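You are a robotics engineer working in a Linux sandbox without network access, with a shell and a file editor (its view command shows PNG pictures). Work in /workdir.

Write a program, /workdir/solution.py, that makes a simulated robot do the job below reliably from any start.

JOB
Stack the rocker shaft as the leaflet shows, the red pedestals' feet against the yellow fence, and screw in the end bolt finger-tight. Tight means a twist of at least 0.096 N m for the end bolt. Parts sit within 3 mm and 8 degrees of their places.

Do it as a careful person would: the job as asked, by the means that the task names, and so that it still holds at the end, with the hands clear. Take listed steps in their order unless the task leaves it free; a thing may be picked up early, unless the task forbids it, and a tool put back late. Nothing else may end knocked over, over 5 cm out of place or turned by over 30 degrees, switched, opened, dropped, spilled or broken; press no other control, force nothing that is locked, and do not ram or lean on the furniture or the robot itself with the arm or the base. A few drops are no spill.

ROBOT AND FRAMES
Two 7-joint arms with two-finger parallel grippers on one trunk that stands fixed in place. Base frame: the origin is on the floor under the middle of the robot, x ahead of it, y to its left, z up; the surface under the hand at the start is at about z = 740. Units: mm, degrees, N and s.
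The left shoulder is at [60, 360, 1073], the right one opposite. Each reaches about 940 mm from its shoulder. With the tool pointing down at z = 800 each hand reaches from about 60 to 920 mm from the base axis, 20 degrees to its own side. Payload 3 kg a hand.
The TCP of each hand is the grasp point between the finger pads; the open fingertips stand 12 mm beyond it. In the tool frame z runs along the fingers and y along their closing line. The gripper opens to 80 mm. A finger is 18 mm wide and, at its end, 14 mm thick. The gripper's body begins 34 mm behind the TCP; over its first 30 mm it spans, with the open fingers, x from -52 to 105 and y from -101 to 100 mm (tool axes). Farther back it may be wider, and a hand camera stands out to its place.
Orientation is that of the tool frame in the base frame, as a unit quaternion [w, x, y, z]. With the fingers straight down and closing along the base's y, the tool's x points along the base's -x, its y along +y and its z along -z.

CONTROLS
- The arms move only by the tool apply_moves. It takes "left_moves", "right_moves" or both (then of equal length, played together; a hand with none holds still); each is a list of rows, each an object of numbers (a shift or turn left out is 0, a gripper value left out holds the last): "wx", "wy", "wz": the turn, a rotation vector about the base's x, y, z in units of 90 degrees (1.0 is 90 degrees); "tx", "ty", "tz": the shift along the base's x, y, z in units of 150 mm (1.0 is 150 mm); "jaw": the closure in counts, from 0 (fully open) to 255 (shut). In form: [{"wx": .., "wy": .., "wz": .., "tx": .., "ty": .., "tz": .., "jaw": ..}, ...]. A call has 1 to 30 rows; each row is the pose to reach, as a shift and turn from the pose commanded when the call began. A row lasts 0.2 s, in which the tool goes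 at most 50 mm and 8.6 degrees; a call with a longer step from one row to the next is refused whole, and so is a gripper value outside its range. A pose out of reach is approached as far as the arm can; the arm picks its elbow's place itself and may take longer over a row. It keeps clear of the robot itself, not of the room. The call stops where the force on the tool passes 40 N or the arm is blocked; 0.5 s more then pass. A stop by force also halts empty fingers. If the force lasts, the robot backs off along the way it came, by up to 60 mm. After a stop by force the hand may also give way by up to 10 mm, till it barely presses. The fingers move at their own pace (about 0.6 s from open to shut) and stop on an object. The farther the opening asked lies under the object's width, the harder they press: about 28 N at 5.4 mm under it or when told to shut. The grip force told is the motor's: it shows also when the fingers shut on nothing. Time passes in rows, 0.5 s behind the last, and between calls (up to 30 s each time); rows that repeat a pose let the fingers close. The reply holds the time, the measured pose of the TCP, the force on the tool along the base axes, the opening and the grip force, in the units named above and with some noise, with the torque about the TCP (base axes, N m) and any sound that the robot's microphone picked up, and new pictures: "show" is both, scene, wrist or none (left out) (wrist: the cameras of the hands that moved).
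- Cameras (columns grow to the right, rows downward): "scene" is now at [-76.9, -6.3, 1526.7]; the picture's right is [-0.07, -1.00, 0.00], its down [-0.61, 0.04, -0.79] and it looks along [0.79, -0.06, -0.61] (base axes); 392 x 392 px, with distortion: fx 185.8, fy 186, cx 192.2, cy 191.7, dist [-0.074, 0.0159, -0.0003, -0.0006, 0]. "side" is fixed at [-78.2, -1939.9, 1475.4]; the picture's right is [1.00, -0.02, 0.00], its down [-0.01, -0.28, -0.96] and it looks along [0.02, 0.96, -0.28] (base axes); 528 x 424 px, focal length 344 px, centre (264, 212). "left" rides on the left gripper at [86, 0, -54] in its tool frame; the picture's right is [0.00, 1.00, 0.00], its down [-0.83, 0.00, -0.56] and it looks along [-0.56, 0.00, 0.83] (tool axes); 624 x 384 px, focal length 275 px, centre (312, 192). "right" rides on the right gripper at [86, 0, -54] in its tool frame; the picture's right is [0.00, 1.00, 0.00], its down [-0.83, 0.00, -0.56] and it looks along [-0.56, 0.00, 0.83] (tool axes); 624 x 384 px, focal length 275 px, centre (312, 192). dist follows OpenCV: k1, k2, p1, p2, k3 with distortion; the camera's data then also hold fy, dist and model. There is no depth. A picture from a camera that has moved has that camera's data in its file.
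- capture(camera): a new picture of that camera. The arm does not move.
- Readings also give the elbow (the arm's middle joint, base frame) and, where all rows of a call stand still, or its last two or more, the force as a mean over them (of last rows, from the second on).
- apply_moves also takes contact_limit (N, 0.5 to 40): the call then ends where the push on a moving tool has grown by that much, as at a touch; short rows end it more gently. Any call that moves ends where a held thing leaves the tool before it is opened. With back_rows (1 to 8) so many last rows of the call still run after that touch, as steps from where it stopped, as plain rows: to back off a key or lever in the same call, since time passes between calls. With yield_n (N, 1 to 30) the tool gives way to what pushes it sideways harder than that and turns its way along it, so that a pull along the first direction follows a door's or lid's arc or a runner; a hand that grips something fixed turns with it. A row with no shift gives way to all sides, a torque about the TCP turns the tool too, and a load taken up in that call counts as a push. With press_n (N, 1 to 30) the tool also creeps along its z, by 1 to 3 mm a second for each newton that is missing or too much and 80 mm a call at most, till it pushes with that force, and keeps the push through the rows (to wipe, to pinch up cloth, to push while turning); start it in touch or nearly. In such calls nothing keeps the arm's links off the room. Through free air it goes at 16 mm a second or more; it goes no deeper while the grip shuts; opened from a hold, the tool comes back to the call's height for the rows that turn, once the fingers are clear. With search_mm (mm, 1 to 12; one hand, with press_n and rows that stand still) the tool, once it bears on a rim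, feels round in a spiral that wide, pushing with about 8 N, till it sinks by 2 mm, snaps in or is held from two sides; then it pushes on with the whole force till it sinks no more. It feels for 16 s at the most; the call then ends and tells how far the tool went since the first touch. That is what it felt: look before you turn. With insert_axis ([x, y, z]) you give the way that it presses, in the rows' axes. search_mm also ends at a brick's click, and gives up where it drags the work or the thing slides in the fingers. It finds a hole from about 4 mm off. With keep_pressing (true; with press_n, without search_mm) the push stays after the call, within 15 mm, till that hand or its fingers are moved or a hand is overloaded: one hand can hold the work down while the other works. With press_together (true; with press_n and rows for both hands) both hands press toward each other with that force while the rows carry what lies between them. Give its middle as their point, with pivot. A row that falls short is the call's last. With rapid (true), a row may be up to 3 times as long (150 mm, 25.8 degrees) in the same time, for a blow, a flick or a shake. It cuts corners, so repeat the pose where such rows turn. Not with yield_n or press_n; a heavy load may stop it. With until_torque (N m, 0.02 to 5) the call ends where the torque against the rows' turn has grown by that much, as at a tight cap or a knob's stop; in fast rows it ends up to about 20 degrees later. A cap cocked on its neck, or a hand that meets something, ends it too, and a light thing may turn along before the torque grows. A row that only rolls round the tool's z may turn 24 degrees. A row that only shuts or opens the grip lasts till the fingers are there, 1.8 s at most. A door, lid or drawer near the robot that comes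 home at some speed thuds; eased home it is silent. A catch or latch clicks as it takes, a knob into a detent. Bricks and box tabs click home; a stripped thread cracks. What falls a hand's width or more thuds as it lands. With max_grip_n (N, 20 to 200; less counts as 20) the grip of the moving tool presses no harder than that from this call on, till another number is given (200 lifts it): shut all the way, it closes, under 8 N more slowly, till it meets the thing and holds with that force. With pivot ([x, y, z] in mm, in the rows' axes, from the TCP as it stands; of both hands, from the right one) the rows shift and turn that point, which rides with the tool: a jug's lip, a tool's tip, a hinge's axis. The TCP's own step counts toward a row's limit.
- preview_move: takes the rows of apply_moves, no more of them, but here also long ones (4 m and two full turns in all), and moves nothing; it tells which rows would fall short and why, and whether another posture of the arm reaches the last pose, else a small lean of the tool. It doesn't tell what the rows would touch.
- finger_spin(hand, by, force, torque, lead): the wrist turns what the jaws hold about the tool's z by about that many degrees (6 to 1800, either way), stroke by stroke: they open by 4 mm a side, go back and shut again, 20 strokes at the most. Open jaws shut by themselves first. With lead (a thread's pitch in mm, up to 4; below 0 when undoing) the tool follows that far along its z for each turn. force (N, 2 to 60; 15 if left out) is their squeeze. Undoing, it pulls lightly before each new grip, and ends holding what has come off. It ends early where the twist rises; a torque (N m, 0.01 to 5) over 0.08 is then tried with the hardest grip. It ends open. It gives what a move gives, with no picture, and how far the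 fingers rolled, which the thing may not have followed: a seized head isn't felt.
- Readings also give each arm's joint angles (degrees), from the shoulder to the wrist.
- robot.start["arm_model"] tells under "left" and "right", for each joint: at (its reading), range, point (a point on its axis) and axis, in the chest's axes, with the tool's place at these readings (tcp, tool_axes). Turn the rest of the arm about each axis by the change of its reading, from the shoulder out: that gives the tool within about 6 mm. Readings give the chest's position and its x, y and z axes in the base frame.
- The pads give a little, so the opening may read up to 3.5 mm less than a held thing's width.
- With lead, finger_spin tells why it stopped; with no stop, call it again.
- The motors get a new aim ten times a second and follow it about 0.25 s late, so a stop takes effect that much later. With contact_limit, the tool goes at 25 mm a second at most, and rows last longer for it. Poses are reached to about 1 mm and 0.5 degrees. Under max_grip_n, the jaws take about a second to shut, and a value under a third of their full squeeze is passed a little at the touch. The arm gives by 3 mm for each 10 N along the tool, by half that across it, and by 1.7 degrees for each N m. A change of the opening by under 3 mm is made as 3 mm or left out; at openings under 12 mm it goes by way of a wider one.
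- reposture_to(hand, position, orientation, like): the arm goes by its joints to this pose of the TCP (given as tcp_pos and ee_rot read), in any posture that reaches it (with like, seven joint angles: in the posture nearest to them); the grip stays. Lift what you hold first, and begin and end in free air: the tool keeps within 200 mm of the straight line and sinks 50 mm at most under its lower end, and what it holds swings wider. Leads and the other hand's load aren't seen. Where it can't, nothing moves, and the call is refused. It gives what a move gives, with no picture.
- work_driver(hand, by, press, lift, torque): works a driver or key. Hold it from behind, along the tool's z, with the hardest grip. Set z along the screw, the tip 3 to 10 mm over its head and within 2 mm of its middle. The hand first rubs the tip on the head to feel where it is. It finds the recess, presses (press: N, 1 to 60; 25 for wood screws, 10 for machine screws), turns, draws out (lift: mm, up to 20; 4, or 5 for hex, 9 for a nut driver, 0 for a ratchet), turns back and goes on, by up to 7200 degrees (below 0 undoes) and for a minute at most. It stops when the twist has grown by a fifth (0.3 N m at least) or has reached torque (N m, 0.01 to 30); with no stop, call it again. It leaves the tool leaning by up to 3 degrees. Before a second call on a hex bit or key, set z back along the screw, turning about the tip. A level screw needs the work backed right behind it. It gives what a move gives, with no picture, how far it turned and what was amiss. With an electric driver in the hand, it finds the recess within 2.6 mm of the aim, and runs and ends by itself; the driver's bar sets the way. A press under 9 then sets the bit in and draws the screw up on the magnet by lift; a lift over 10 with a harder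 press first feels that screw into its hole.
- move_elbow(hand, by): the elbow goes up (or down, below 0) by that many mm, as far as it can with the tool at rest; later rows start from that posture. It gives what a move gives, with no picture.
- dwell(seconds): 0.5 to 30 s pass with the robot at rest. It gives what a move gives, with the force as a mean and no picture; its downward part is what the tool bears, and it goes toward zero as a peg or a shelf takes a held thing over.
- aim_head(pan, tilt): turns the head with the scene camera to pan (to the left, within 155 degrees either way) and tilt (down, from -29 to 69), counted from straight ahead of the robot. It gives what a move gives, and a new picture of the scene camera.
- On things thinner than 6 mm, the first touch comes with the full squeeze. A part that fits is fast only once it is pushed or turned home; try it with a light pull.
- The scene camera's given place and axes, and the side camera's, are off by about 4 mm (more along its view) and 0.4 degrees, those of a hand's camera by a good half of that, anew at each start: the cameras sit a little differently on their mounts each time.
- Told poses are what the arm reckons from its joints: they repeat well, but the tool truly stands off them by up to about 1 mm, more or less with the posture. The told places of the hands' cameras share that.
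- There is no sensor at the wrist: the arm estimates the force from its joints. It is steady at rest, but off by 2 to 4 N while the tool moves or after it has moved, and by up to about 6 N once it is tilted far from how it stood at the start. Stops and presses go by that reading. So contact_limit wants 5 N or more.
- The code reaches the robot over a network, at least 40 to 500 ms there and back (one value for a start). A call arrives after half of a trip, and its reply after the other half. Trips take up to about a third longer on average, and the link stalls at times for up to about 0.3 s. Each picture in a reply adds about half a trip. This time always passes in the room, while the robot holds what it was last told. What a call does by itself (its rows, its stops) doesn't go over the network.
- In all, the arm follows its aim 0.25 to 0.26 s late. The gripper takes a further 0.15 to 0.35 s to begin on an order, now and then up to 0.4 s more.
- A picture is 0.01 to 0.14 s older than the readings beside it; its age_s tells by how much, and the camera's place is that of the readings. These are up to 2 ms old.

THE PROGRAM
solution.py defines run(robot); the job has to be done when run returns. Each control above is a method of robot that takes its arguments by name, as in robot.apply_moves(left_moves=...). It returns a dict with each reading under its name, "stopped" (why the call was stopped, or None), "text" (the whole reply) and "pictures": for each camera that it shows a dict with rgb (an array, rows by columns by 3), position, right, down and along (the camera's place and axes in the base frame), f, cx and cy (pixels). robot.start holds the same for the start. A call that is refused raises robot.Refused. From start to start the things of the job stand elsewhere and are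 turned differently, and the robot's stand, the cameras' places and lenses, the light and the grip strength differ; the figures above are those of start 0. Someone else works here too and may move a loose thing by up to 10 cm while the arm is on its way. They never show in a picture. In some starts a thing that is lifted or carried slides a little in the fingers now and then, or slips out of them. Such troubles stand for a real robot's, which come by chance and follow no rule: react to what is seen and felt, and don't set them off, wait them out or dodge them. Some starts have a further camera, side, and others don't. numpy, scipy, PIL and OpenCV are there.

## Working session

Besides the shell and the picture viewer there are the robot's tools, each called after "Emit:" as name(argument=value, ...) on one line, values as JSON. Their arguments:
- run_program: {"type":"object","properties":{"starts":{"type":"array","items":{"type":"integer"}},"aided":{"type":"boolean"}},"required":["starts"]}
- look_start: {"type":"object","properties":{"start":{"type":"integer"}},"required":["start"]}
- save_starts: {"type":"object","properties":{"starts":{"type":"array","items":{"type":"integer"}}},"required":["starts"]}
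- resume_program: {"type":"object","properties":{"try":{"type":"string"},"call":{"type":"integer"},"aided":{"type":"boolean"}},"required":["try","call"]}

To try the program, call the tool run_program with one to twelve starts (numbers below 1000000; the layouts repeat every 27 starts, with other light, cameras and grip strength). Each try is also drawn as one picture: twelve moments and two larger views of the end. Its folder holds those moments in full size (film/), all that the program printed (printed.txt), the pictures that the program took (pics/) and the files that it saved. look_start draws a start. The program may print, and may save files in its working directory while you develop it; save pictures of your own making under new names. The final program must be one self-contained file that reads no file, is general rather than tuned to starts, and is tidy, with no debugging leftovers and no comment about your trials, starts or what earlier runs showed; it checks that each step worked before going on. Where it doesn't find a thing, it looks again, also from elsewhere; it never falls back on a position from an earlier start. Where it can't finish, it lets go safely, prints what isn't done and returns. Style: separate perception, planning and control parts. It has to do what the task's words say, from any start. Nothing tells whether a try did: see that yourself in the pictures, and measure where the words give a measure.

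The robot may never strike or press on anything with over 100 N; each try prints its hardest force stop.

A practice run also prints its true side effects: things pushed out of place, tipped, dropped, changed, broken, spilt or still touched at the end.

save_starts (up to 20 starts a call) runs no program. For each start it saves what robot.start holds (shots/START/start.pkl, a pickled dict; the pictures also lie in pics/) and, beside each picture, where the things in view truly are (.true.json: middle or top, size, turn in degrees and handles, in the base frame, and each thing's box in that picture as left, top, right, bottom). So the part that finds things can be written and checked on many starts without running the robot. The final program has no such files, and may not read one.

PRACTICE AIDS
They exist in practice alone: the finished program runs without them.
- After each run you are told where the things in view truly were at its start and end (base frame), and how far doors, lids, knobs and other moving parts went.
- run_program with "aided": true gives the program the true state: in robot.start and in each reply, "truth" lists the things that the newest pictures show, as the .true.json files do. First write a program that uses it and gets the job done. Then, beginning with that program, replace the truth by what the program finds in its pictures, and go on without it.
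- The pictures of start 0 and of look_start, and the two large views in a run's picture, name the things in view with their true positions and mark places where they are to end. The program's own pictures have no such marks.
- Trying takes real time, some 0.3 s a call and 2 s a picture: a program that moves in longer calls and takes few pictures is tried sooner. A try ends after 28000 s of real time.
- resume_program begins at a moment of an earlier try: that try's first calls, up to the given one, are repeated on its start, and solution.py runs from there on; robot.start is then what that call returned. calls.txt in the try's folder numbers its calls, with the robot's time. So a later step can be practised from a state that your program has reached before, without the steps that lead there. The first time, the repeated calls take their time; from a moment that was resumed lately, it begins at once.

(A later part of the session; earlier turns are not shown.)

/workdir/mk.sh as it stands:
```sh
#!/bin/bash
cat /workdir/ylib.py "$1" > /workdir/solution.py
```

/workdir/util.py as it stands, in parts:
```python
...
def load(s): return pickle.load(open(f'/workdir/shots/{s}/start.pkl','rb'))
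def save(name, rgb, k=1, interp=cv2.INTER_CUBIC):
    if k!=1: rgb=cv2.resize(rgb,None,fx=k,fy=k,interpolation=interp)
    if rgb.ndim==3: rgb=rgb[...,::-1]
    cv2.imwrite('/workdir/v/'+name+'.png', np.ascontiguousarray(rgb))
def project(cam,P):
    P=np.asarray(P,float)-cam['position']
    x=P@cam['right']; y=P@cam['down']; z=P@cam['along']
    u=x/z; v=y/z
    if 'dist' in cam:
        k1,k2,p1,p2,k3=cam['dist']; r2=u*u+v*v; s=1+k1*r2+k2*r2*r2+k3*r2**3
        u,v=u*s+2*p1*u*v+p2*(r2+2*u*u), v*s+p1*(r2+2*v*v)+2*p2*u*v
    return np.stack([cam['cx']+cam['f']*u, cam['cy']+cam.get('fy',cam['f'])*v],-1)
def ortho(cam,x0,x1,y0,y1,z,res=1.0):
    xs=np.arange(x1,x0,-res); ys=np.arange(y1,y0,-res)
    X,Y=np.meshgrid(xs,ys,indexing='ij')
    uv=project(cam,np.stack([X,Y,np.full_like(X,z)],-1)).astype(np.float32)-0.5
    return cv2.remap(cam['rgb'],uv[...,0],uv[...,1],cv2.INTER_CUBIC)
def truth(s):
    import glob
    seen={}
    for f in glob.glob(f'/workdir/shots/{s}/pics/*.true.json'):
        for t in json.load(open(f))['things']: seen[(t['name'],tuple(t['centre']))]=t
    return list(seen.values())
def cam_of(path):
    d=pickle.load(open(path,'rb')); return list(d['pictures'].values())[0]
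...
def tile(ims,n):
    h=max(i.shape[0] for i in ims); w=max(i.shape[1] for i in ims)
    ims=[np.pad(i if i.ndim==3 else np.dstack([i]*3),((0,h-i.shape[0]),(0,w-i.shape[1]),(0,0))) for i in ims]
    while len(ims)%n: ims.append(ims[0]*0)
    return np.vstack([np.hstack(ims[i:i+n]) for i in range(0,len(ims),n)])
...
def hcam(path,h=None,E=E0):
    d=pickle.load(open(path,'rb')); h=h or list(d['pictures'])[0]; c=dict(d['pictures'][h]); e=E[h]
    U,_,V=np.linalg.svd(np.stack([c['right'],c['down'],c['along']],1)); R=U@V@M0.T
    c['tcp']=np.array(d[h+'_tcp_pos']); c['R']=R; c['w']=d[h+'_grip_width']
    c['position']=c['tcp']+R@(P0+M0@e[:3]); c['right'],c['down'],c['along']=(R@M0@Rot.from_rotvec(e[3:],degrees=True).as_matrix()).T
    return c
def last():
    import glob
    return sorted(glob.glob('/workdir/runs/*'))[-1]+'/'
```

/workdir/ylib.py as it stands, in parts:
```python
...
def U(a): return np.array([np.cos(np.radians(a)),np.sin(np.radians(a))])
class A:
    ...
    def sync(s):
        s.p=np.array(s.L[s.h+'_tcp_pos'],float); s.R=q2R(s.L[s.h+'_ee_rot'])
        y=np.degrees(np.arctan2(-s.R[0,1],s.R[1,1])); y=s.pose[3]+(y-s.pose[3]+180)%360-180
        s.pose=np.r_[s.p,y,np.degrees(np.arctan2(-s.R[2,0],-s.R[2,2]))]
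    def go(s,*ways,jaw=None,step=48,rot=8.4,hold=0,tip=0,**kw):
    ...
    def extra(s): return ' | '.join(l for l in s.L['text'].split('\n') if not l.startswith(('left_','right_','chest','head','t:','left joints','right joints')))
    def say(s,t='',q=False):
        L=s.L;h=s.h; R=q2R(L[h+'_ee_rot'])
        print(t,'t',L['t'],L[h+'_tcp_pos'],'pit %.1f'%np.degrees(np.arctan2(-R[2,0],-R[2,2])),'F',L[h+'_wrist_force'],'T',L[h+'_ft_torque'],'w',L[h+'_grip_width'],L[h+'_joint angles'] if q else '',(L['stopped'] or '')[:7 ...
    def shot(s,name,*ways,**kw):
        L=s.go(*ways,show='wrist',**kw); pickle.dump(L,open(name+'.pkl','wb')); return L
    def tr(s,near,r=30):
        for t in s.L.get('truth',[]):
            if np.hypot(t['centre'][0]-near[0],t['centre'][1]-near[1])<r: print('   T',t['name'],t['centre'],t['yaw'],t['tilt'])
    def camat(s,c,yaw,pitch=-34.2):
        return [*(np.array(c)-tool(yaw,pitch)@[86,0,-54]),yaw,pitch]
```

```bash
cd /workdir && grep -v "   T " runs/013_start0/printed.txt | cut -c1-170 | head -32; grep -n "T rocker ped" runs/013_start0/printed.txt | head -3;  python3 -c "
from util import *
ims=[cam_of(last()+n+'.pkl')['rgb'] for n in ['p1_a','p1_b','p1_c','r2_d','s1_a','s1_c','c1_a','c1_d']]
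save('t',tile(ims,2))
"
```

```text
p1 grip t 57.3 [575.1, -33.5, 758.3] pit -0.1 F [-0.3, -0.5, 0.8] T [0.14, 0.18, -0.09] w 37.3   
 on t 66.3 [728.1, -0.3, 1015.6] pit 0.1 F [-0.9, 0.6, 1.3] T [-0.03, -0.11, 0.1] w 37.3   
 piv t 68.1 [725.9, -0.3, 1011.3] pit -25.0 F [5.5, 0.8, 3.5] T [0.11, 0.28, -0.05] w 37.3   
 piv t 69.9 [724.8, -0.3, 1006.9] pit -49.7 F [6.7, 1.1, 5.8] T [-0.2, 0.51, 0.13] w 37.3   
 piv t 72.0 [726.0, -0.6, 998.4] pit -87.9 F [-2.9, -2.1, 4.9] T [-0.27, 0.62, 0.44] w 37.0   
 piv t 73.4 [725.6, -0.3, 1000.0] pit -84.1 F [-0.9, -3.1, 3.8] T [-0.2, 0.42, 0.45] w 37.0 [49.9, 31.7, -18.7, 103.1, -128.9, 42.9, -26.7]  
 low t 77.7 [725.5, -0.4, 813.6] pit -84.2 F [0.9, -1.8, 4.2] T [-0.23, 0.57, 0.47] w 37.0 [47.8, 53.9, -14.8, 94.9, -132.0, 52.8, -14.3]  
 seat t 79.4 [725.5, -0.4, 804.1] pit -84.2 F [-0.3, -2.2, 6.0] T [-0.37, 0.69, 0.48] w 37.0   
 open t 82.3 [724.7, -0.4, 804.1] pit -84.1 F [-2.2, -2.4, 5.7] T [-0.29, 0.64, 0.38] w 52.2   
r2 grip t 101.8 [638.9, 215.4, 754.0] pit -0.1 F [-0.8, -0.9, -0.2] T [0.13, -0.12, 0.08] w 68.1   
 on t 112.2 [710.2, -5.0, 1011.5] pit -0.0 F [2.2, -2.4, 0.1] T [0.09, -0.11, -0.05] w 68.1   
 piv t 113.9 [707.8, -5.0, 1009.6] pit -24.6 F [0.1, -1.5, -1.7] T [-0.03, -0.06, 0.1] w 68.1   
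 piv t 115.7 [705.9, -4.8, 1009.6] pit -49.9 F [2.6, -1.5, -0.3] T [0.05, 0.05, 0.25] w 68.1   
 piv t 117.6 [704.4, -5.1, 1006.9] pit -78.8 F [2.6, -1.0, 2.3] T [-0.01, 0.31, 0.28] w 67.9   
 piv t 119.0 [704.2, -5.0, 1006.9] pit -74.8 F [2.7, -1.6, 1.4] T [0.08, 0.16, 0.32] w 67.9 [27.7, 26.3, 6.8, 105.9, -123.5, 41.2, -42.3]  
 low t 123.2 [703.8, -5.0, 825.8] pit -74.7 F [0.3, -0.5, 1.2] T [0.08, 0.16, 0.25] w 67.9 [28.7, 46.8, 7.3, 100.1, -134.8, 51.8, -28.2]  
 seat t 125.0 [703.6, -5.0, 816.4] pit -74.8 F [0.9, -1.1, 2.5] T [0.03, 0.2, 0.45] w 67.9   
 open t 127.6 [703.3, -5.3, 816.3] pit -74.8 F [1.4, -2.1, 3.1] T [0.09, 0.29, 0.43] w 79.8   
s1 grip t 148.3 [496.6, -65.9, 755.1] pit -0.1 F [0.9, 0.3, 0.9] T [-0.04, 0.23, 0.01] w 20.2   
 on t 157.0 [709.6, -0.4, 1009.6] pit -0.1 F [-0.6, -0.1, 2.0] T [0.02, 0.06, 0.01] w 20.2   
 piv t 158.8 [708.4, -0.4, 1008.7] pit -24.7 F [3.7, 0.7, 0.4] T [-0.11, 0.07, -0.01] w 20.0   
 piv t 160.6 [706.9, -0.5, 1008.1] pit -49.7 F [4.6, -0.8, 3.6] T [-0.03, 0.45, 0.21] w 20.0   
 piv t 162.5 [705.6, -0.6, 1006.4] pit -78.6 F [2.9, -0.6, 5.1] T [-0.17, 0.59, 0.3] w 20.0   
 piv t 163.9 [705.2, -0.7, 1006.1] pit -75.1 F [-1.4, -1.9, 4.1] T [-0.18, 0.33, 0.3] w 20.0 [37.8, 26.2, -5.3, 105.8, -122.9, 37.9, -38.6]  
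 low t 167.9 [705.2, 0.0, 842.2] pit -75.0 F [-2.0, -2.1, 4.6] T [-0.35, 0.37, 0.34] w 20.0 [38.1, 44.5, -3.9, 100.7, -131.8, 46.9, -24.1]  
 seat t 169.7 [705.5, 0.0, 832.5] pit -75.2 F [-1.8, -1.6, 5.9] T [-0.45, 0.51, 0.4] w 20.0   
 open t 172.5 [705.4, 0.0, 832.4] pit -75.2 F [-2.1, -1.5, 4.6] T [-0.46, 0.48, 0.38] w 40.0   
c1 grip t 186.5 [604.6, -125.0, 772.3] pit -0.2 F [0.3, 0.1, 1.7] T [0.04, 0.06, 0.1] w 21.6   
 on t 194.3 [709.6, -0.5, 1015.2] pit -0.1 F [1.0, -0.9, 1.2] T [0.14, 0.11, 0.12] w 21.6   
 piv t 196.1 [707.4, -0.4, 1014.6] pit -25.0 F [2.4, 1.1, 0.3] T [-0.11, 0.34, 0.08] w 21.6   
 piv t 197.9 [705.4, -0.4, 1013.9] pit -49.6 F [1.5, -1.7, 4.5] T [-0.19, 0.27, 0.24] w 21.9   
 piv t 199.8 [704.3, -0.5, 1010.5] pit -78.8 F [-1.0, -2.0, 3.2] T [-0.26, 0.58, 0.42] w 21.9   
3:   T rocker pedestal [718.0, -1.0, 1035.0] -90.0 0
10:   T rocker pedestal [718.0, 0.0, 1003.0] -90.0 1
15:   T rocker pedestal [718.0, 0.0, 797.0] -90.0 2
```

View /workdir/v/t.png

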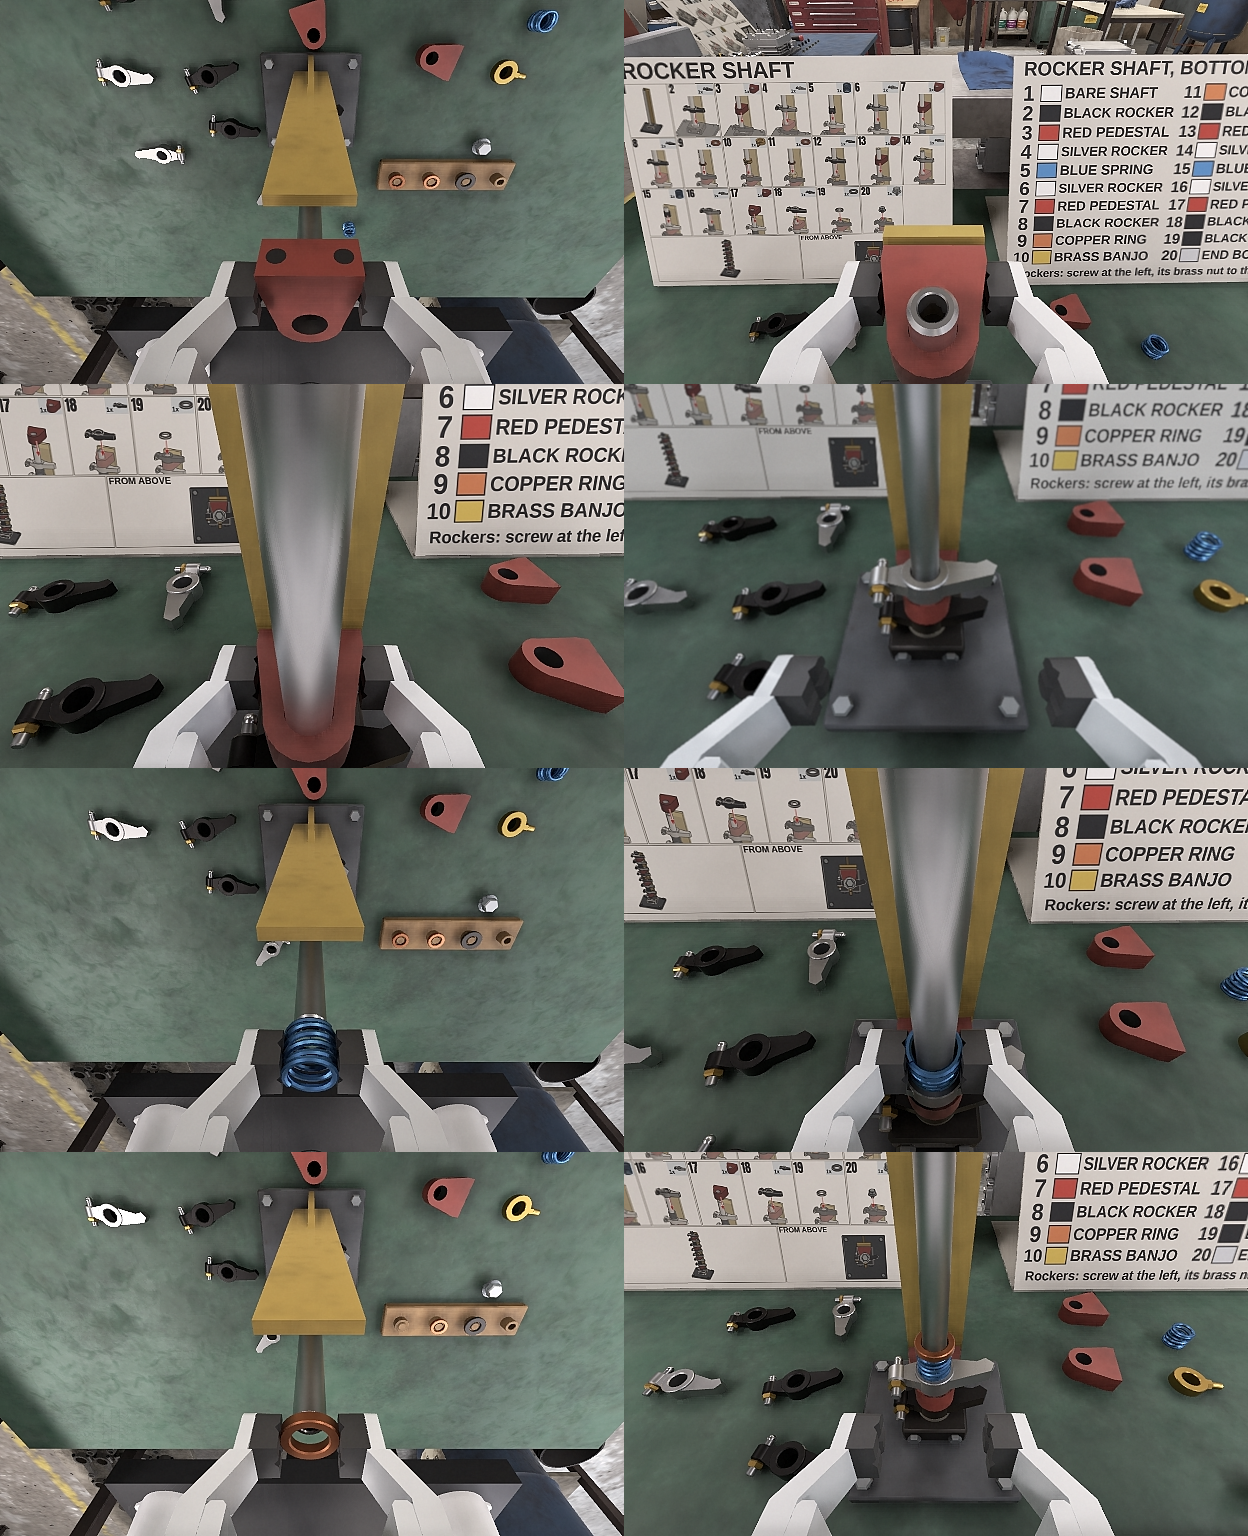

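```bash
cd /workdir
cat > e11.py <<'E'
def run(robot):
    r=A(robot,'right')
    def find(name,near):
        r.go(show='wrist')
        c=[t for t in r.L['truth'] if name in t['name']]
        t=min(c,key=lambda t:np.hypot(*(np.array(t['centre'][:2])-near)))
        return t['centre'],t['yaw'],t['tilt']
    g=[749.4,-235.6]
    r.go([*g,1000,79,0],[*g,790,79,0],jaw=42); r.go([*g,753.5,79,0],step=15,hold=1); r.go(jaw=0); r.say('grip'); print(find('banjo',g))
    for st in (20,30,40,48,48):
        W=[]
        for i in range(3):
            r.go([*g,753.5+st*4,79,0],step=st+.1); W.append(r.L['right_grip_width'])
            if r.L['stopped']: return
            r.go([*g,760,79,0],step=st+.1); W.append(r.L['right_grip_width'])
            if r.L['stopped']: return
        print(st,W,find('banjo',g))
E
./mk.sh e11.py
```

```text
(no output)
```

Emit:
run_program(starts=[0], aided=true)

```text
start 0: the program ran to its end; ended at 63 s after 39 calls; force stops 0; side effects: shaft banjo is still touched; picture: runs/014_start0/film.png
truly, at the start (base frame, mm): exhaust rocker middle [592.0, 214.0, 747.0], turned 85.0 degrees; rocker pedestal middle [576.0, -24.0, 749.0], turned 175.0 degrees; intake rocker middle [579.0, 64.0, 747.0], turned 135.0 degrees; spacer spring middle [803.0, -254.0, 750.0], turned 45.0 degrees; intake rocker middle [641.0, 215.0, 747.0], turned 85.0 degrees; rocker pedestal middle [765.0, -148.0, 749.0], turned 169.0 degrees; exhaust rocker middle [674.0, 104.0, 747.0], turned -102.0 degrees; copper ring middle [605.0, -125.0, 766.0], turned -86.0 degrees; oil feed banjo middle [748.0, -243.0, 745.0], turned -11.0 degrees; copper ring middle [605.0, -175.0, 766.0], turned -95.0 degrees; exhaust rocker middle [744.0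, 119.0, 747.0], turned -77.0 degrees; rocker pedestal middle [797.0, -1.0, 749.0], turned -74.0 degrees; intake rocker middle [742.0, 225.0, 747.0], turned -99.0 degrees; spacer spring middle [497.0, -66.0, 750.0], turned -146.0 degrees; intake rocker middle [834.0, 104.0, 747.0], turned -178.0 degrees; rocker pedestal middle [844.0, -166.0, 749.0], turned -173.0 degrees
truly, at the end (base frame, mm): exhaust rocker middle [592.0, 214.0, 747.0], turned 85.0 degrees; rocker pedestal middle [576.0, -24.0, 749.0], turned 175.0 degrees; intake rocker middle [579.0, 64.0, 747.0], turned 135.0 degrees; spacer spring middle [803.0, -254.0, 750.0], turned 45.0 degrees; intake rocker middle [641.0, 215.0, 747.0], turned 85.0 degrees; rocker pedestal middle [765.0, -148.0, 749.0], turned 169.0 degrees; exhaust rocker middle [674.0, 104.0, 747.0], turned -102.0 degrees; copper ring middle [605.0, -125.0, 766.0], turned -86.0 degrees; oil feed banjo middle [748.0, -243.0, 749.0], turned -3.0 degrees; exhaust rocker middle [744.0, 119.0, 747.0], turned -77.0 degrees; rocker pedestal middle [797.0, -1.0, 749.0], turned -74.0 degrees; intake rocker middle [742.0, 225.0, 747.0], turned -99.0 degrees; spacer spring middle [497.0, -66.0, 750.0], turned -146.0 degrees; intake rocker middle [834.0, 104.0, 747.0], turned -178.0 degrees; rocker pedestal middle [844.0, -166.0, 749.0], turned -173.0 degrees; exhaust rocker middle [829.0, 193.0, 747.0], turned -79.0 degrees
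grip t 7.1 [749.2, -235.4, 753.3] pit 0.2 F [-0.2, -0.2, 1.0] T [-0.07, 0.01, 0.08] w 25.8   
([748.0, -243.0, 745.0], -11.0, 0)
20 [25.8, 25.8, 25.8, 25.8, 25.8, 25.8] ([748.0, -243.0, 752.0], -11.0, 0)
30 [25.8, 25.8, 25.8, 25.8, 25.8, 25.8] ([748.0, -243.0, 752.0], -11.0, 0)
40 [25.8, 25.8, 25.5, 25.5, 25.5, 25.5] ([748.0, -243.0, 751.0], -6.0, 1)
48 [25.5, 25.5, 25.8, 25.8, 25.8, 25.8] ([748.0, -243.0, 748.0], -3.0, 5)
48 [25.8, 25.8, 25.8, 25.8, 25.8, 25.8] ([748.0, -243.0, 749.0], -3.0, 5)
```

```bash
cd /workdir
cat > e12.py <<'E'
S=np.array([709.9,-0.3,1021.8])
def run(robot):
    r=A(robot,'right'); l=A(robot,'left')
    g=[654,-238]
    r.go([*g,1000,90,0]); r.shot('bolt_top',r.camat([*g,885],90),hold=1); r.tr(g)
    t=[t for t in r.L['truth'] if 'bolt' in t['name']]; print(t)
    r.shot('rack_top',r.camat([605,-200,900],90),hold=1)
    r.shot('banjo_top',r.camat([748,-243,880],90),hold=1)
    r.shot('side',[654,-250,830,90,40],hold=1)
    yaw=t[0]['yaw'] if t else 0
    gy=(yaw-60)%60+60
    r.go([*g,830,gy,0],jaw=36); r.shot('pre',[*g,790,gy,0]); r.shot('at',[*g,766,gy,0],step=10,hold=1); r.go(jaw=0); r.say('grip'); r.shot('held',[*g,800,gy,0],step=20); r.tr(g)
    r.go([*g,1060,gy,0],[*S[:2],1060,90,0],step=30); r.shot('over',[*S[:2],S[2]+26+4,90,0],hold=2); r.tr(S)
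    r.go([*S[:2],S[2]+10,90,0],step=2,contact_limit=6,hold=2); r.say('in'); r.shot('in'); r.tr(S)
    for i in range(3):
        r.L=robot.finger_spin(hand='right',by=1080,force=15,torque=0.15,lead=1.25); r.say('spin'); print(r.extra()); r.sync(); r.shot('spin%d'%i); r.tr(S)
E
./mk.sh e12.py
```

```text
(no output)
```

Emit:
run_program(starts=[0], aided=true)

```text
start 0: the program ran to its end; ended at 187 s after 20 calls; force stops 0; side effects: none; picture: runs/015_start0/film.png
truly, at the start (base frame, mm): exhaust rocker middle [592.0, 214.0, 747.0], turned 85.0 degrees; rocker pedestal middle [576.0, -24.0, 749.0], turned 175.0 degrees; intake rocker middle [579.0, 64.0, 747.0], turned 135.0 degrees; spacer spring middle [803.0, -254.0, 750.0], turned 45.0 degrees; intake rocker middle [641.0, 215.0, 747.0], turned 85.0 degrees; rocker pedestal middle [765.0, -148.0, 749.0], turned 169.0 degrees; exhaust rocker middle [674.0, 104.0, 747.0], turned -102.0 degrees; copper ring middle [605.0, -125.0, 766.0], turned -86.0 degrees; oil feed banjo middle [748.0, -243.0, 745.0], turned -11.0 degrees; copper ring middle [605.0, -175.0, 766.0], turned -95.0 degrees; exhaust rocker middle [744.0, 119.0, 747.0], turned -77.0 degrees; rocker pedestal middle [797.0, -1.0, 749.0], turned -74.0 degrees; intake rocker middle [742.0, 225.0, 747.0], turned -99.0 degrees; spacer spring middle [497.0, -66.0, 750.0], turned -146.0 degrees; intake rocker middle [834.0, 104.0, 747.0], turned -178.0 degrees; rocker pedestal middle [844.0, -166.0, 749.0], turned -173.0 degrees
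truly, at the end (base frame, mm): exhaust rocker middle [592.0, 214.0, 747.0], turned 85.0 degrees; rocker pedestal middle [576.0, -24.0, 749.0], turned 175.0 degrees; intake rocker middle [579.0, 64.0, 747.0], turned 135.0 degrees; spacer spring middle [803.0, -254.0, 750.0], turned 45.0 degrees; intake rocker middle [641.0, 215.0, 747.0], turned 85.0 degrees; rocker pedestal middle [765.0, -148.0, 749.0], turned 169.0 degrees; exhaust rocker middle [674.0, 104.0, 747.0], turned -102.0 degrees; copper ring middle [612.0, -129.0, 766.0], turned -88.0 degrees; oil feed banjo middle [748.0, -243.0, 745.0], turned -11.0 degrees; copper ring middle [611.0, -179.0, 766.0], turned -95.0 degrees; exhaust rocker middle [744.0, 119.0, 747.0], turned -77.0 degrees; rocker pedestal middle [797.0, -1.0, 749.0], turned -74.0 degrees; intake rocker middle [742.0, 225.0, 747.0], turned -99.0 degrees; spacer spring middle [497.0, -66.0, 750.0], turned -146.0 degrees; intake rocker middle [834.0, 104.0, 747.0], turned -178.0 degrees; rocker pedestal middle [844.0, -166.0, 749.0], turned -173.0 degrees
[]
  !! t 8.0 [688.4, -183.9, 795.3] pit -34.1 F [-1.0, 0.1, -0.4] T [-0.08, 0.01, 0.09] w 80.0  stopped in row 4 (right hand): the arm was blocked; the commanded pose 
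grip t 17.8 [654.3, -237.8, 766.1] pit 0.2 F [0.4, -0.3, 4.2] T [0.09, 0.2, 0.05] w 18.4   
  !! t 26.7 [710.0, -0.5, 1047.0] pit -0.2 F [0.0, 0.5, 1.9] T [-0.03, -0.03, 0.14] w 18.4  stopped in row 5 (right hand): the force on the tool changed by as muc 
in t 26.7 [710.0, -0.5, 1047.0] pit -0.2 F [0.0, 0.5, 1.9] T [-0.03, -0.03, 0.14] w 18.4  stopped in row 5 (right hand): the force on the tool changed by as muc 
spin t 89.5 [710.1, -0.5, 1043.1] pit 0.1 F [-0.7, -0.9, -0.5] T [0.05, -0.06, 0.01] w 29.4   
stops so far: 1 | fingers rolled: 1070.0 | strokes: 7
spin t 151.0 [710.1, -0.4, 1041.1] pit -0.8 F [1.2, 0.1, 0.6] T [-0.05, 0.13, -0.03] w 29.4   
stops so far: 1 | fingers rolled: 890.0 | strokes: 6
spin t 185.6 [709.9, -0.2, 1040.2] pit 0.8 F [-0.4, -0.1, -0.7] T [-0.03, -0.01, -0.08] w 26.5  the twist at the wrist rose to the torque asked for 
stops so far: 1 | fingers rolled: 209.0 | strokes: 4 | stopped: the twist at the wrist rose to the torque asked for
```

```bash
cd /workdir && python3 -c "
from util import *
ims=[cam_of(last()+n+'.pkl')['rgb'] for n in ['bolt_top','rack_top','banjo_top','side','at','held','in','spin2']]
save('t',tile(ims,2))
for n in ['bolt_top','rack_top']:
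  d=pickle.load(open(last()+n+'.pkl','rb')); print(d['text'][:1500])
"
```

```text
t: 4.9
left_tcp_pos: [552.2, 353.0, 1171.1]
left_ee_rot: [0.0, 0.0, 1.0, 0.0]
left_wrist_force: [-1.0, -1.8, -0.4]
left_ft_torque: [0.22, -0.17, 0.03]
left_grip_width: 80.0
left_grasp_force: 0.0
left_joint angles: [2.6, -12.5, -1.6, 117.7, -0.4, 74.8, 1.1]
left_elbow: [71.9, 361.9, 1399.1]
right_tcp_pos: [654.1, -196.4, 791.9]
right_ee_rot: [-0.207, -0.676, 0.677, -0.207]
right_wrist_force: [-0.7, -1.1, 1.2]
right_ft_torque: [0.02, 0.11, 0.16]
right_grip_width: 80.0
right_grasp_force: 0.0
right_joint angles: [31.5, 43.5, -10.0, 98.8, -29.3, 56.6, -46.2]
right_elbow: [302.9, -228.0, 1246.9]
right joints allow a turn about the tool's z of: [210.0, -170.0]
chest position: [0.1, 0.3, 1073.0]
chest axes: [[1.0, 0.0001, -0.0001], [-0.0001, 1.0, 0.0], [0.0001, 0.0, 1.0]]
head pan, tilt: [-4.2, 37.9]
t: 6.4
left_tcp_pos: [552.0, 353.0, 1171.1]
left_ee_rot: [0.0, 0.001, 1.0, 0.0]
left_wrist_force: [-0.5, -1.6, 0.7]
left_ft_torque: [0.23, -0.02, 0.01]
left_grip_width: 80.0
left_grasp_force: 0.1
left_joint angles: [2.6, -12.5, -1.6, 117.7, -0.4, 74.8, 1.1]
left_elbow: [71.9, 361.9, 1399.1]
right_tcp_pos: [604.5, -159.2, 806.5]
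right_ee_rot: [-0.207, -0.676, 0.677, -0.207]
right_wrist_force: [0.5, -1.0, 0.0]
right_ft_torque: [-0.01, 0.1, 0.01]
right_grip_width: 80.0
right_grasp_force: 0.1
right_joint angles: [35.5, 37.7, -8.4, 106.0, -29.4, 57.6, -41.2]
right_elbow: [277.2, -219.9, 1273.1]
right joints allow a turn about the tool's z of: [210.0, -180.0]
chest position: [-0.0, 0.3, 1073.0]
chest axes: [[1.0, 0.0, 0.0], [0.0, 1.0, 0.0], [0.0, 0.0, 1.0]]
head pan, tilt: [-4.2, 37.9]
```

View /workdir/v/t.png

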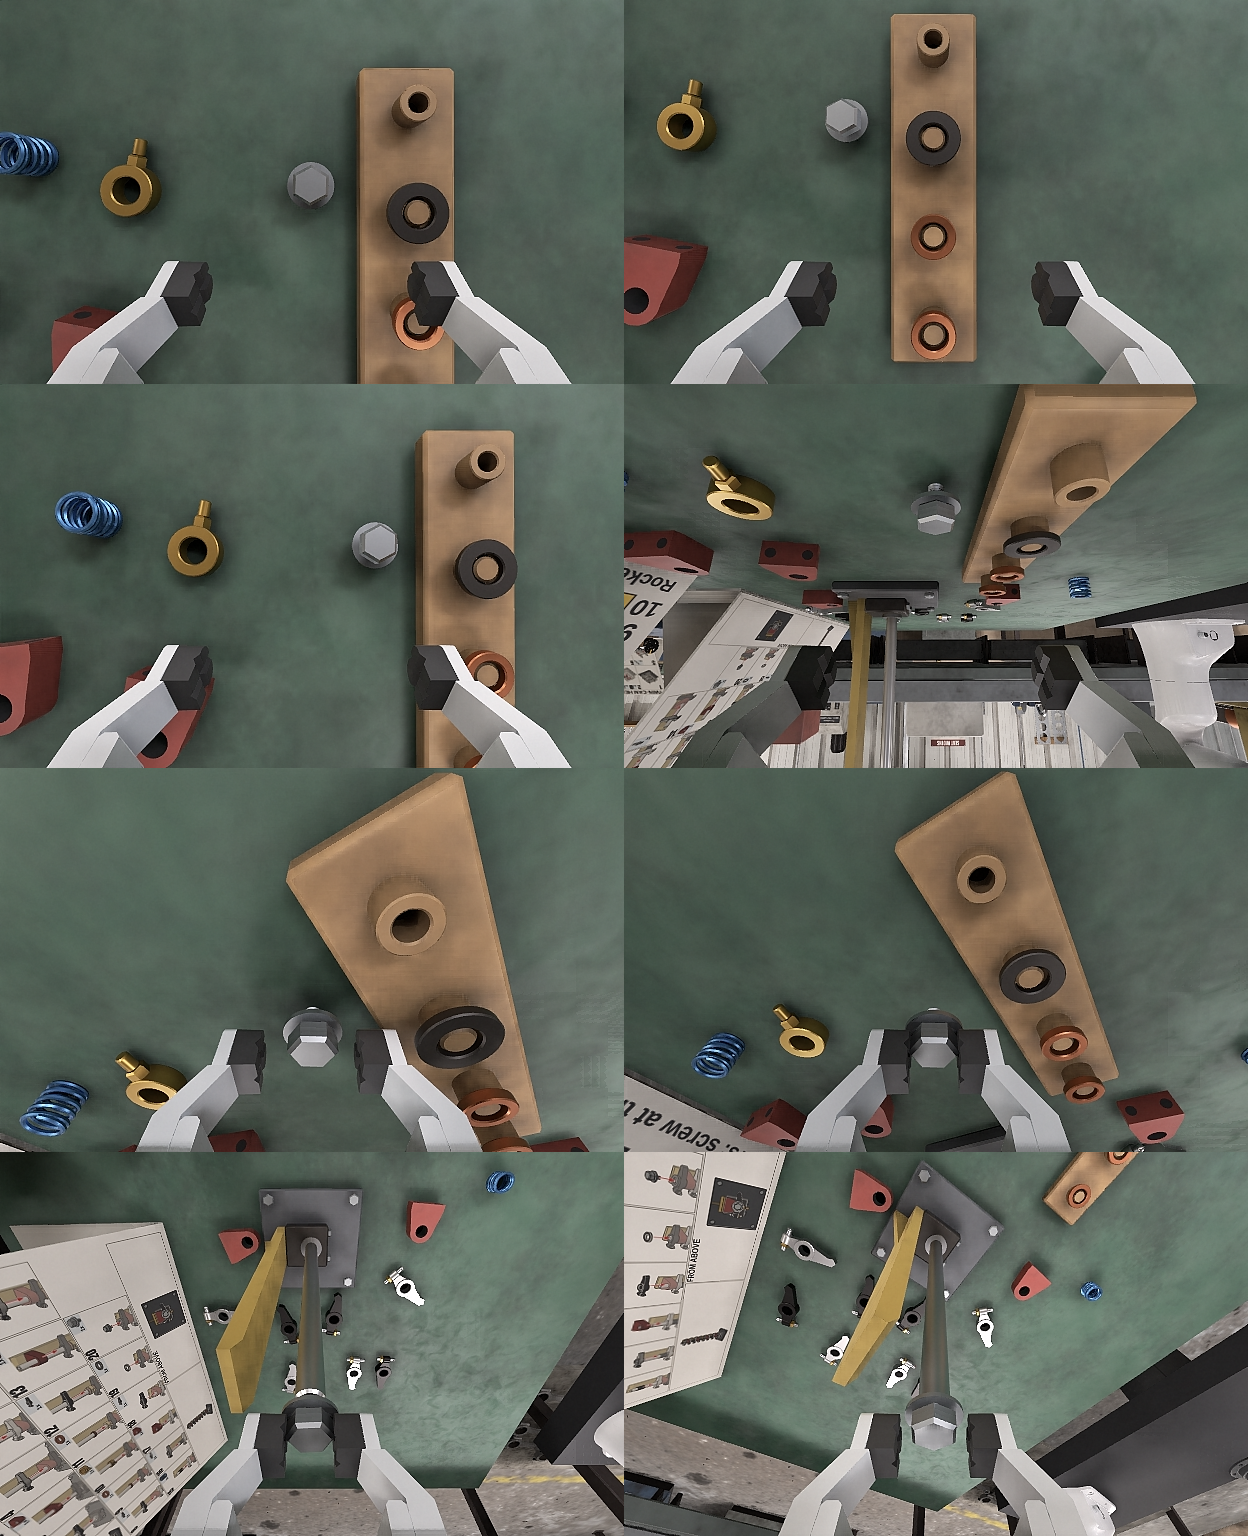

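```bash
cd /workdir
cat > e13.py <<'E'
S=np.array([709.9,-0.3,1021.8])
def run(robot):
    r=A(robot,'right',90)
    print(r.pose)
    r.go([*S[:2],1100,r.pose[3],0]); r.go([620,-100,1150,60,20]); r.shot('side',r.camat(S+[*(-110*U(60)),3],60,55.8),hold=2); r.tr(S)
    print([t for t in r.L['truth'] if 'bolt' in t['name']])
E
./mk.sh e13.py; python3 -c "
from util import *
for s in range(27):
    T=truth(s); b=[t for t in T if 'bolt' in t['name']]
    print(s,[(t['centre'],t['yaw'],t['tilt'],t['size'] if 'size' in t else '') for t in b])
"
```

```text
0 []
1 []
2 []
3 []
4 [([457.0, -131.0, 752.0], 20.0, 109, [24.0, 24.0, 22.0])]
5 []
6 []
7 []
8 []
9 []
10 []
11 []
12 []
13 []
14 []
15 []
16 []
17 []
18 []
19 []
20 []
21 []
22 []
23 []
24 []
25 []
26 []
```

Emit:
resume_program(try="runs/015_start0", call=20, aided=true)

```text
start 0: the program ran to its end; ended at 194 s after 3 calls; force stops 0; side effects: none; picture: runs/016_start0/film.png
truly, at the start (base frame, mm): exhaust rocker middle [592.0, 214.0, 747.0], turned 85.0 degrees; rocker pedestal middle [576.0, -24.0, 749.0], turned 175.0 degrees; intake rocker middle [579.0, 64.0, 747.0], turned 135.0 degrees; spacer spring middle [803.0, -254.0, 750.0], turned 45.0 degrees; intake rocker middle [641.0, 215.0, 747.0], turned 85.0 degrees; rocker pedestal middle [765.0, -148.0, 749.0], turned 169.0 degrees; exhaust rocker middle [674.0, 104.0, 747.0], turned -102.0 degrees; copper ring middle [605.0, -125.0, 766.0], turned -86.0 degrees; oil feed banjo middle [748.0, -243.0, 745.0], turned -11.0 degrees; copper ring middle [605.0, -175.0, 766.0], turned -95.0 degrees; exhaust rocker middle [744.0, 119.0, 747.0], turned -77.0 degrees; rocker pedestal middle [797.0, -1.0, 749.0], turned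 -74.0 degrees; intake rocker middle [742.0, 225.0, 747.0], turned -99.0 degrees; spacer spring middle [497.0, -66.0, 750.0], turned -146.0 degrees; intake rocker middle [834.0, 104.0, 747.0], turned -178.0 degrees; rocker pedestal middle [844.0, -166.0, 749.0], turned -173.0 degrees
truly, at the end (base frame, mm): exhaust rocker middle [592.0, 214.0, 747.0], turned 85.0 degrees; rocker pedestal middle [576.0, -24.0, 749.0], turned 175.0 degrees; intake rocker middle [579.0, 64.0, 747.0], turned 135.0 degrees; spacer spring middle [803.0, -254.0, 750.0], turned 45.0 degrees; intake rocker middle [641.0, 215.0, 747.0], turned 85.0 degrees; rocker pedestal middle [765.0, -148.0, 749.0], turned 169.0 degrees; exhaust rocker middle [674.0, 104.0, 747.0], turned -102.0 degrees; copper ring middle [612.0, -129.0, 766.0], turned -88.0 degrees; oil feed banjo middle [748.0, -243.0, 745.0], turned -11.0 degrees; exhaust rocker middle [744.0, 119.0, 747.0], turned -77.0 degrees; rocker pedestal middle [797.0, -1.0, 749.0], turned -74.0 degrees; intake rocker middle [742.0, 225.0, 747.0], turned -99.0 degrees; spacer spring middle [497.0, -66.0, 750.0], turned -146.0 degrees; intake rocker middle [834.0, 104.0, 747.0], turned -178.0 degrees; rocker pedestal middle [844.0, -166.0, 749.0], turned -173.0 degrees; exhaust rocker middle [829.0, 193.0, 747.0], turned -79.0 degrees
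[ 709.9          -0.2        1040.5         124.56212076    0.72059585]
[]
```

```bash
cd /workdir && python3 -c "
from util import *
c=hcam(last()+'side.pkl')
def vert(c,o,d,r=22,res=.06):
    a=np.arange(-r,r,res); A,Z=np.meshgrid(a,-a); P=np.array(o)+A[...,None]*np.array(d)+Z[...,None]*np.array([0,0,1.])
    uv=project(c,P).astype(np.float32)-.5; im=cv2.remap(c['rgb'],uv[...,0],uv[...,1],cv2.INTER_CUBIC)
    for k in range(-20,21,5):
        p=int((r-k)/res); cv2.line(im,(0,p),(15,p),(255,255,0)); cv2.putText(im,str(k),(18,p+4),0,.4,(255,255,0)); p=int((r+k)/res); cv2.line(im,(p,0),(p,15),(255,255,0))
    return im
a=vert(c,[709.9,-.3,1021.8],c['right'])
c2=hcam('runs/015_start0/bolt_top.pkl'); b=ortho(c2,654-22,654+22,-238-22,-238+22,760,.06)
save('t',tile([a,b],2))
"
```

```text
(no output)
```

View /workdir/v/t.png

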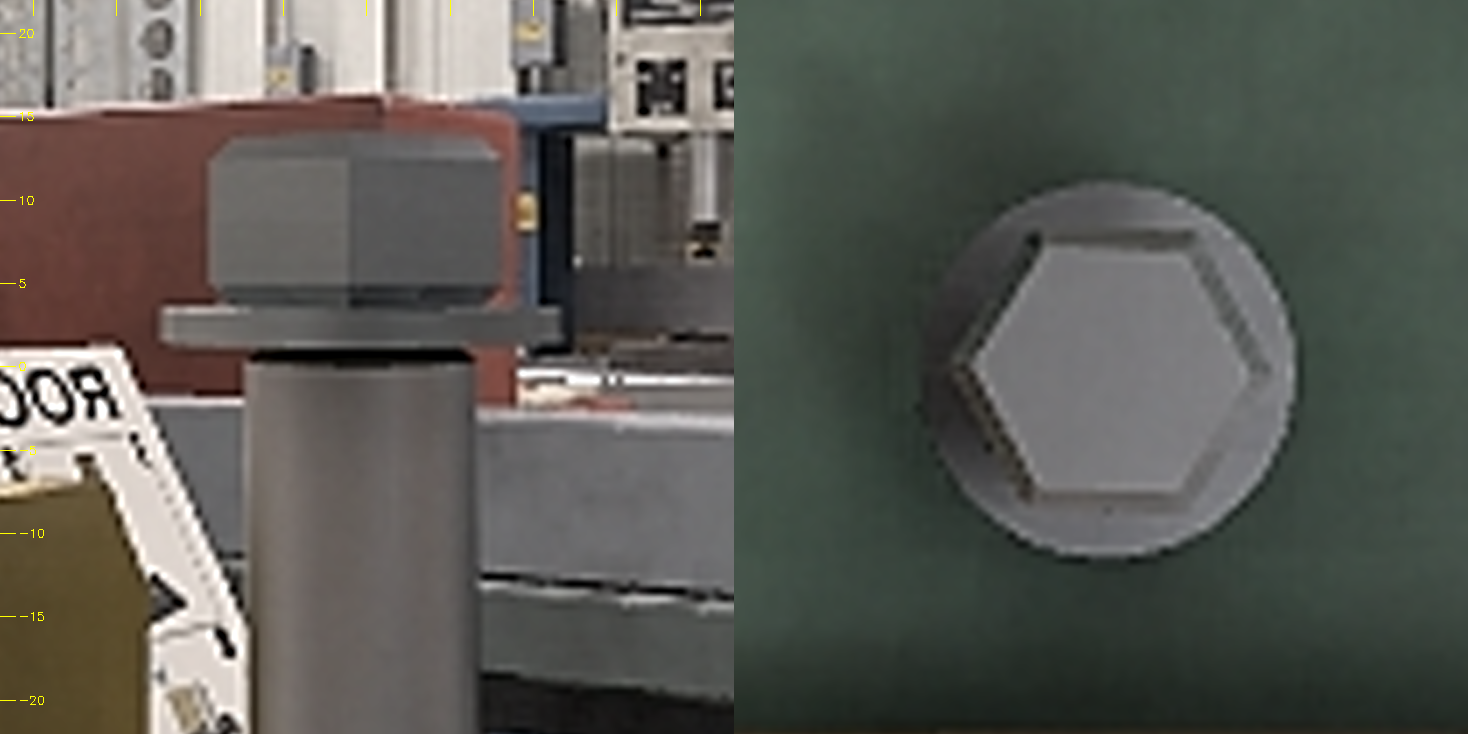

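```bash
cd /workdir
grep -n "surv\|fing" runs/005_start0/solution.py | head; python3 -c "
from util import *
ims=[cam_of(f'runs/005_start{s}/surv_{h}.pkl')['rgb'] for s in (4,7,15) for h in ('left','right')]
save('t',tile(ims,2))
d=load(0); print(d.keys()); print(d['arm_model']['right'])
"
```

```text
48:            L=x.go(h,jaw=j,hold=5,show='wrist'); pickle.dump(L,open('fing_%s_%d.pkl'%(h,j),'wb'))
52:        L=x.go(h,[660,sg*190,1030],tool(0,34,-180),hold=1,show='wrist'); pickle.dump(L,open('surv_%s.pkl'%h,'wb'))
dict_keys(['stopped', 'text', 't', 'left_tcp_pos', 'left_ee_rot', 'left_wrist_force', 'left_ft_torque', 'left_grip_width', 'left_grasp_force', 'left_joint angles', 'left_elbow', 'right_tcp_pos', 'right_ee_rot', 'right_wrist_force', 'right_ft_torque', 'right_grip_width', 'right_grasp_force', 'right_joint angles', 'right_elbow', 'chest position', 'chest axes', 'head pan, tilt', 'pictures', 'arm_model'])
{'at': [20.29, -11.71, 6.4, 115.69, 1.34, 75.95, 26.27], 'range': [[-164.0, 164.0], [-99.0, 99.0], [-164.0, 164.0], [6.0, 174.0], [-164.0, 164.0], [-33.0, 179.0], [-209.0, 119.0]], 'point': [[60.0, -360.0, 0.0], [60.0, -360.0, 0.0], [-0.1, -382.2, 309.4], [72.0, -345.8, 326.1], [423.2, -170.5, 312.9], [423.2, -170.5, 312.9], [502.2, -131.6, 205.9]], 'axis': [[0.0, 0.0, 1.0], [-0.3468, 0.938, 0.0], [-0.1903, -0.0704, 0.9792], [-0.447, 0.8942, -0.0226], [0.8702, 0.4288, -0.2427], [-0.4421, 0.897, 0.0], [0.0001, 0.0, -1.0]], 'slides': [False, False, False, False, False, False, False], 'tcp': [502.2, -131.6, 105.9], 'tool_axes': [[-1.0, 0.0005, -0.0001], [0.0005, 1.0, 0.0], [0.0001, 0.0, -1.0]]}
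```

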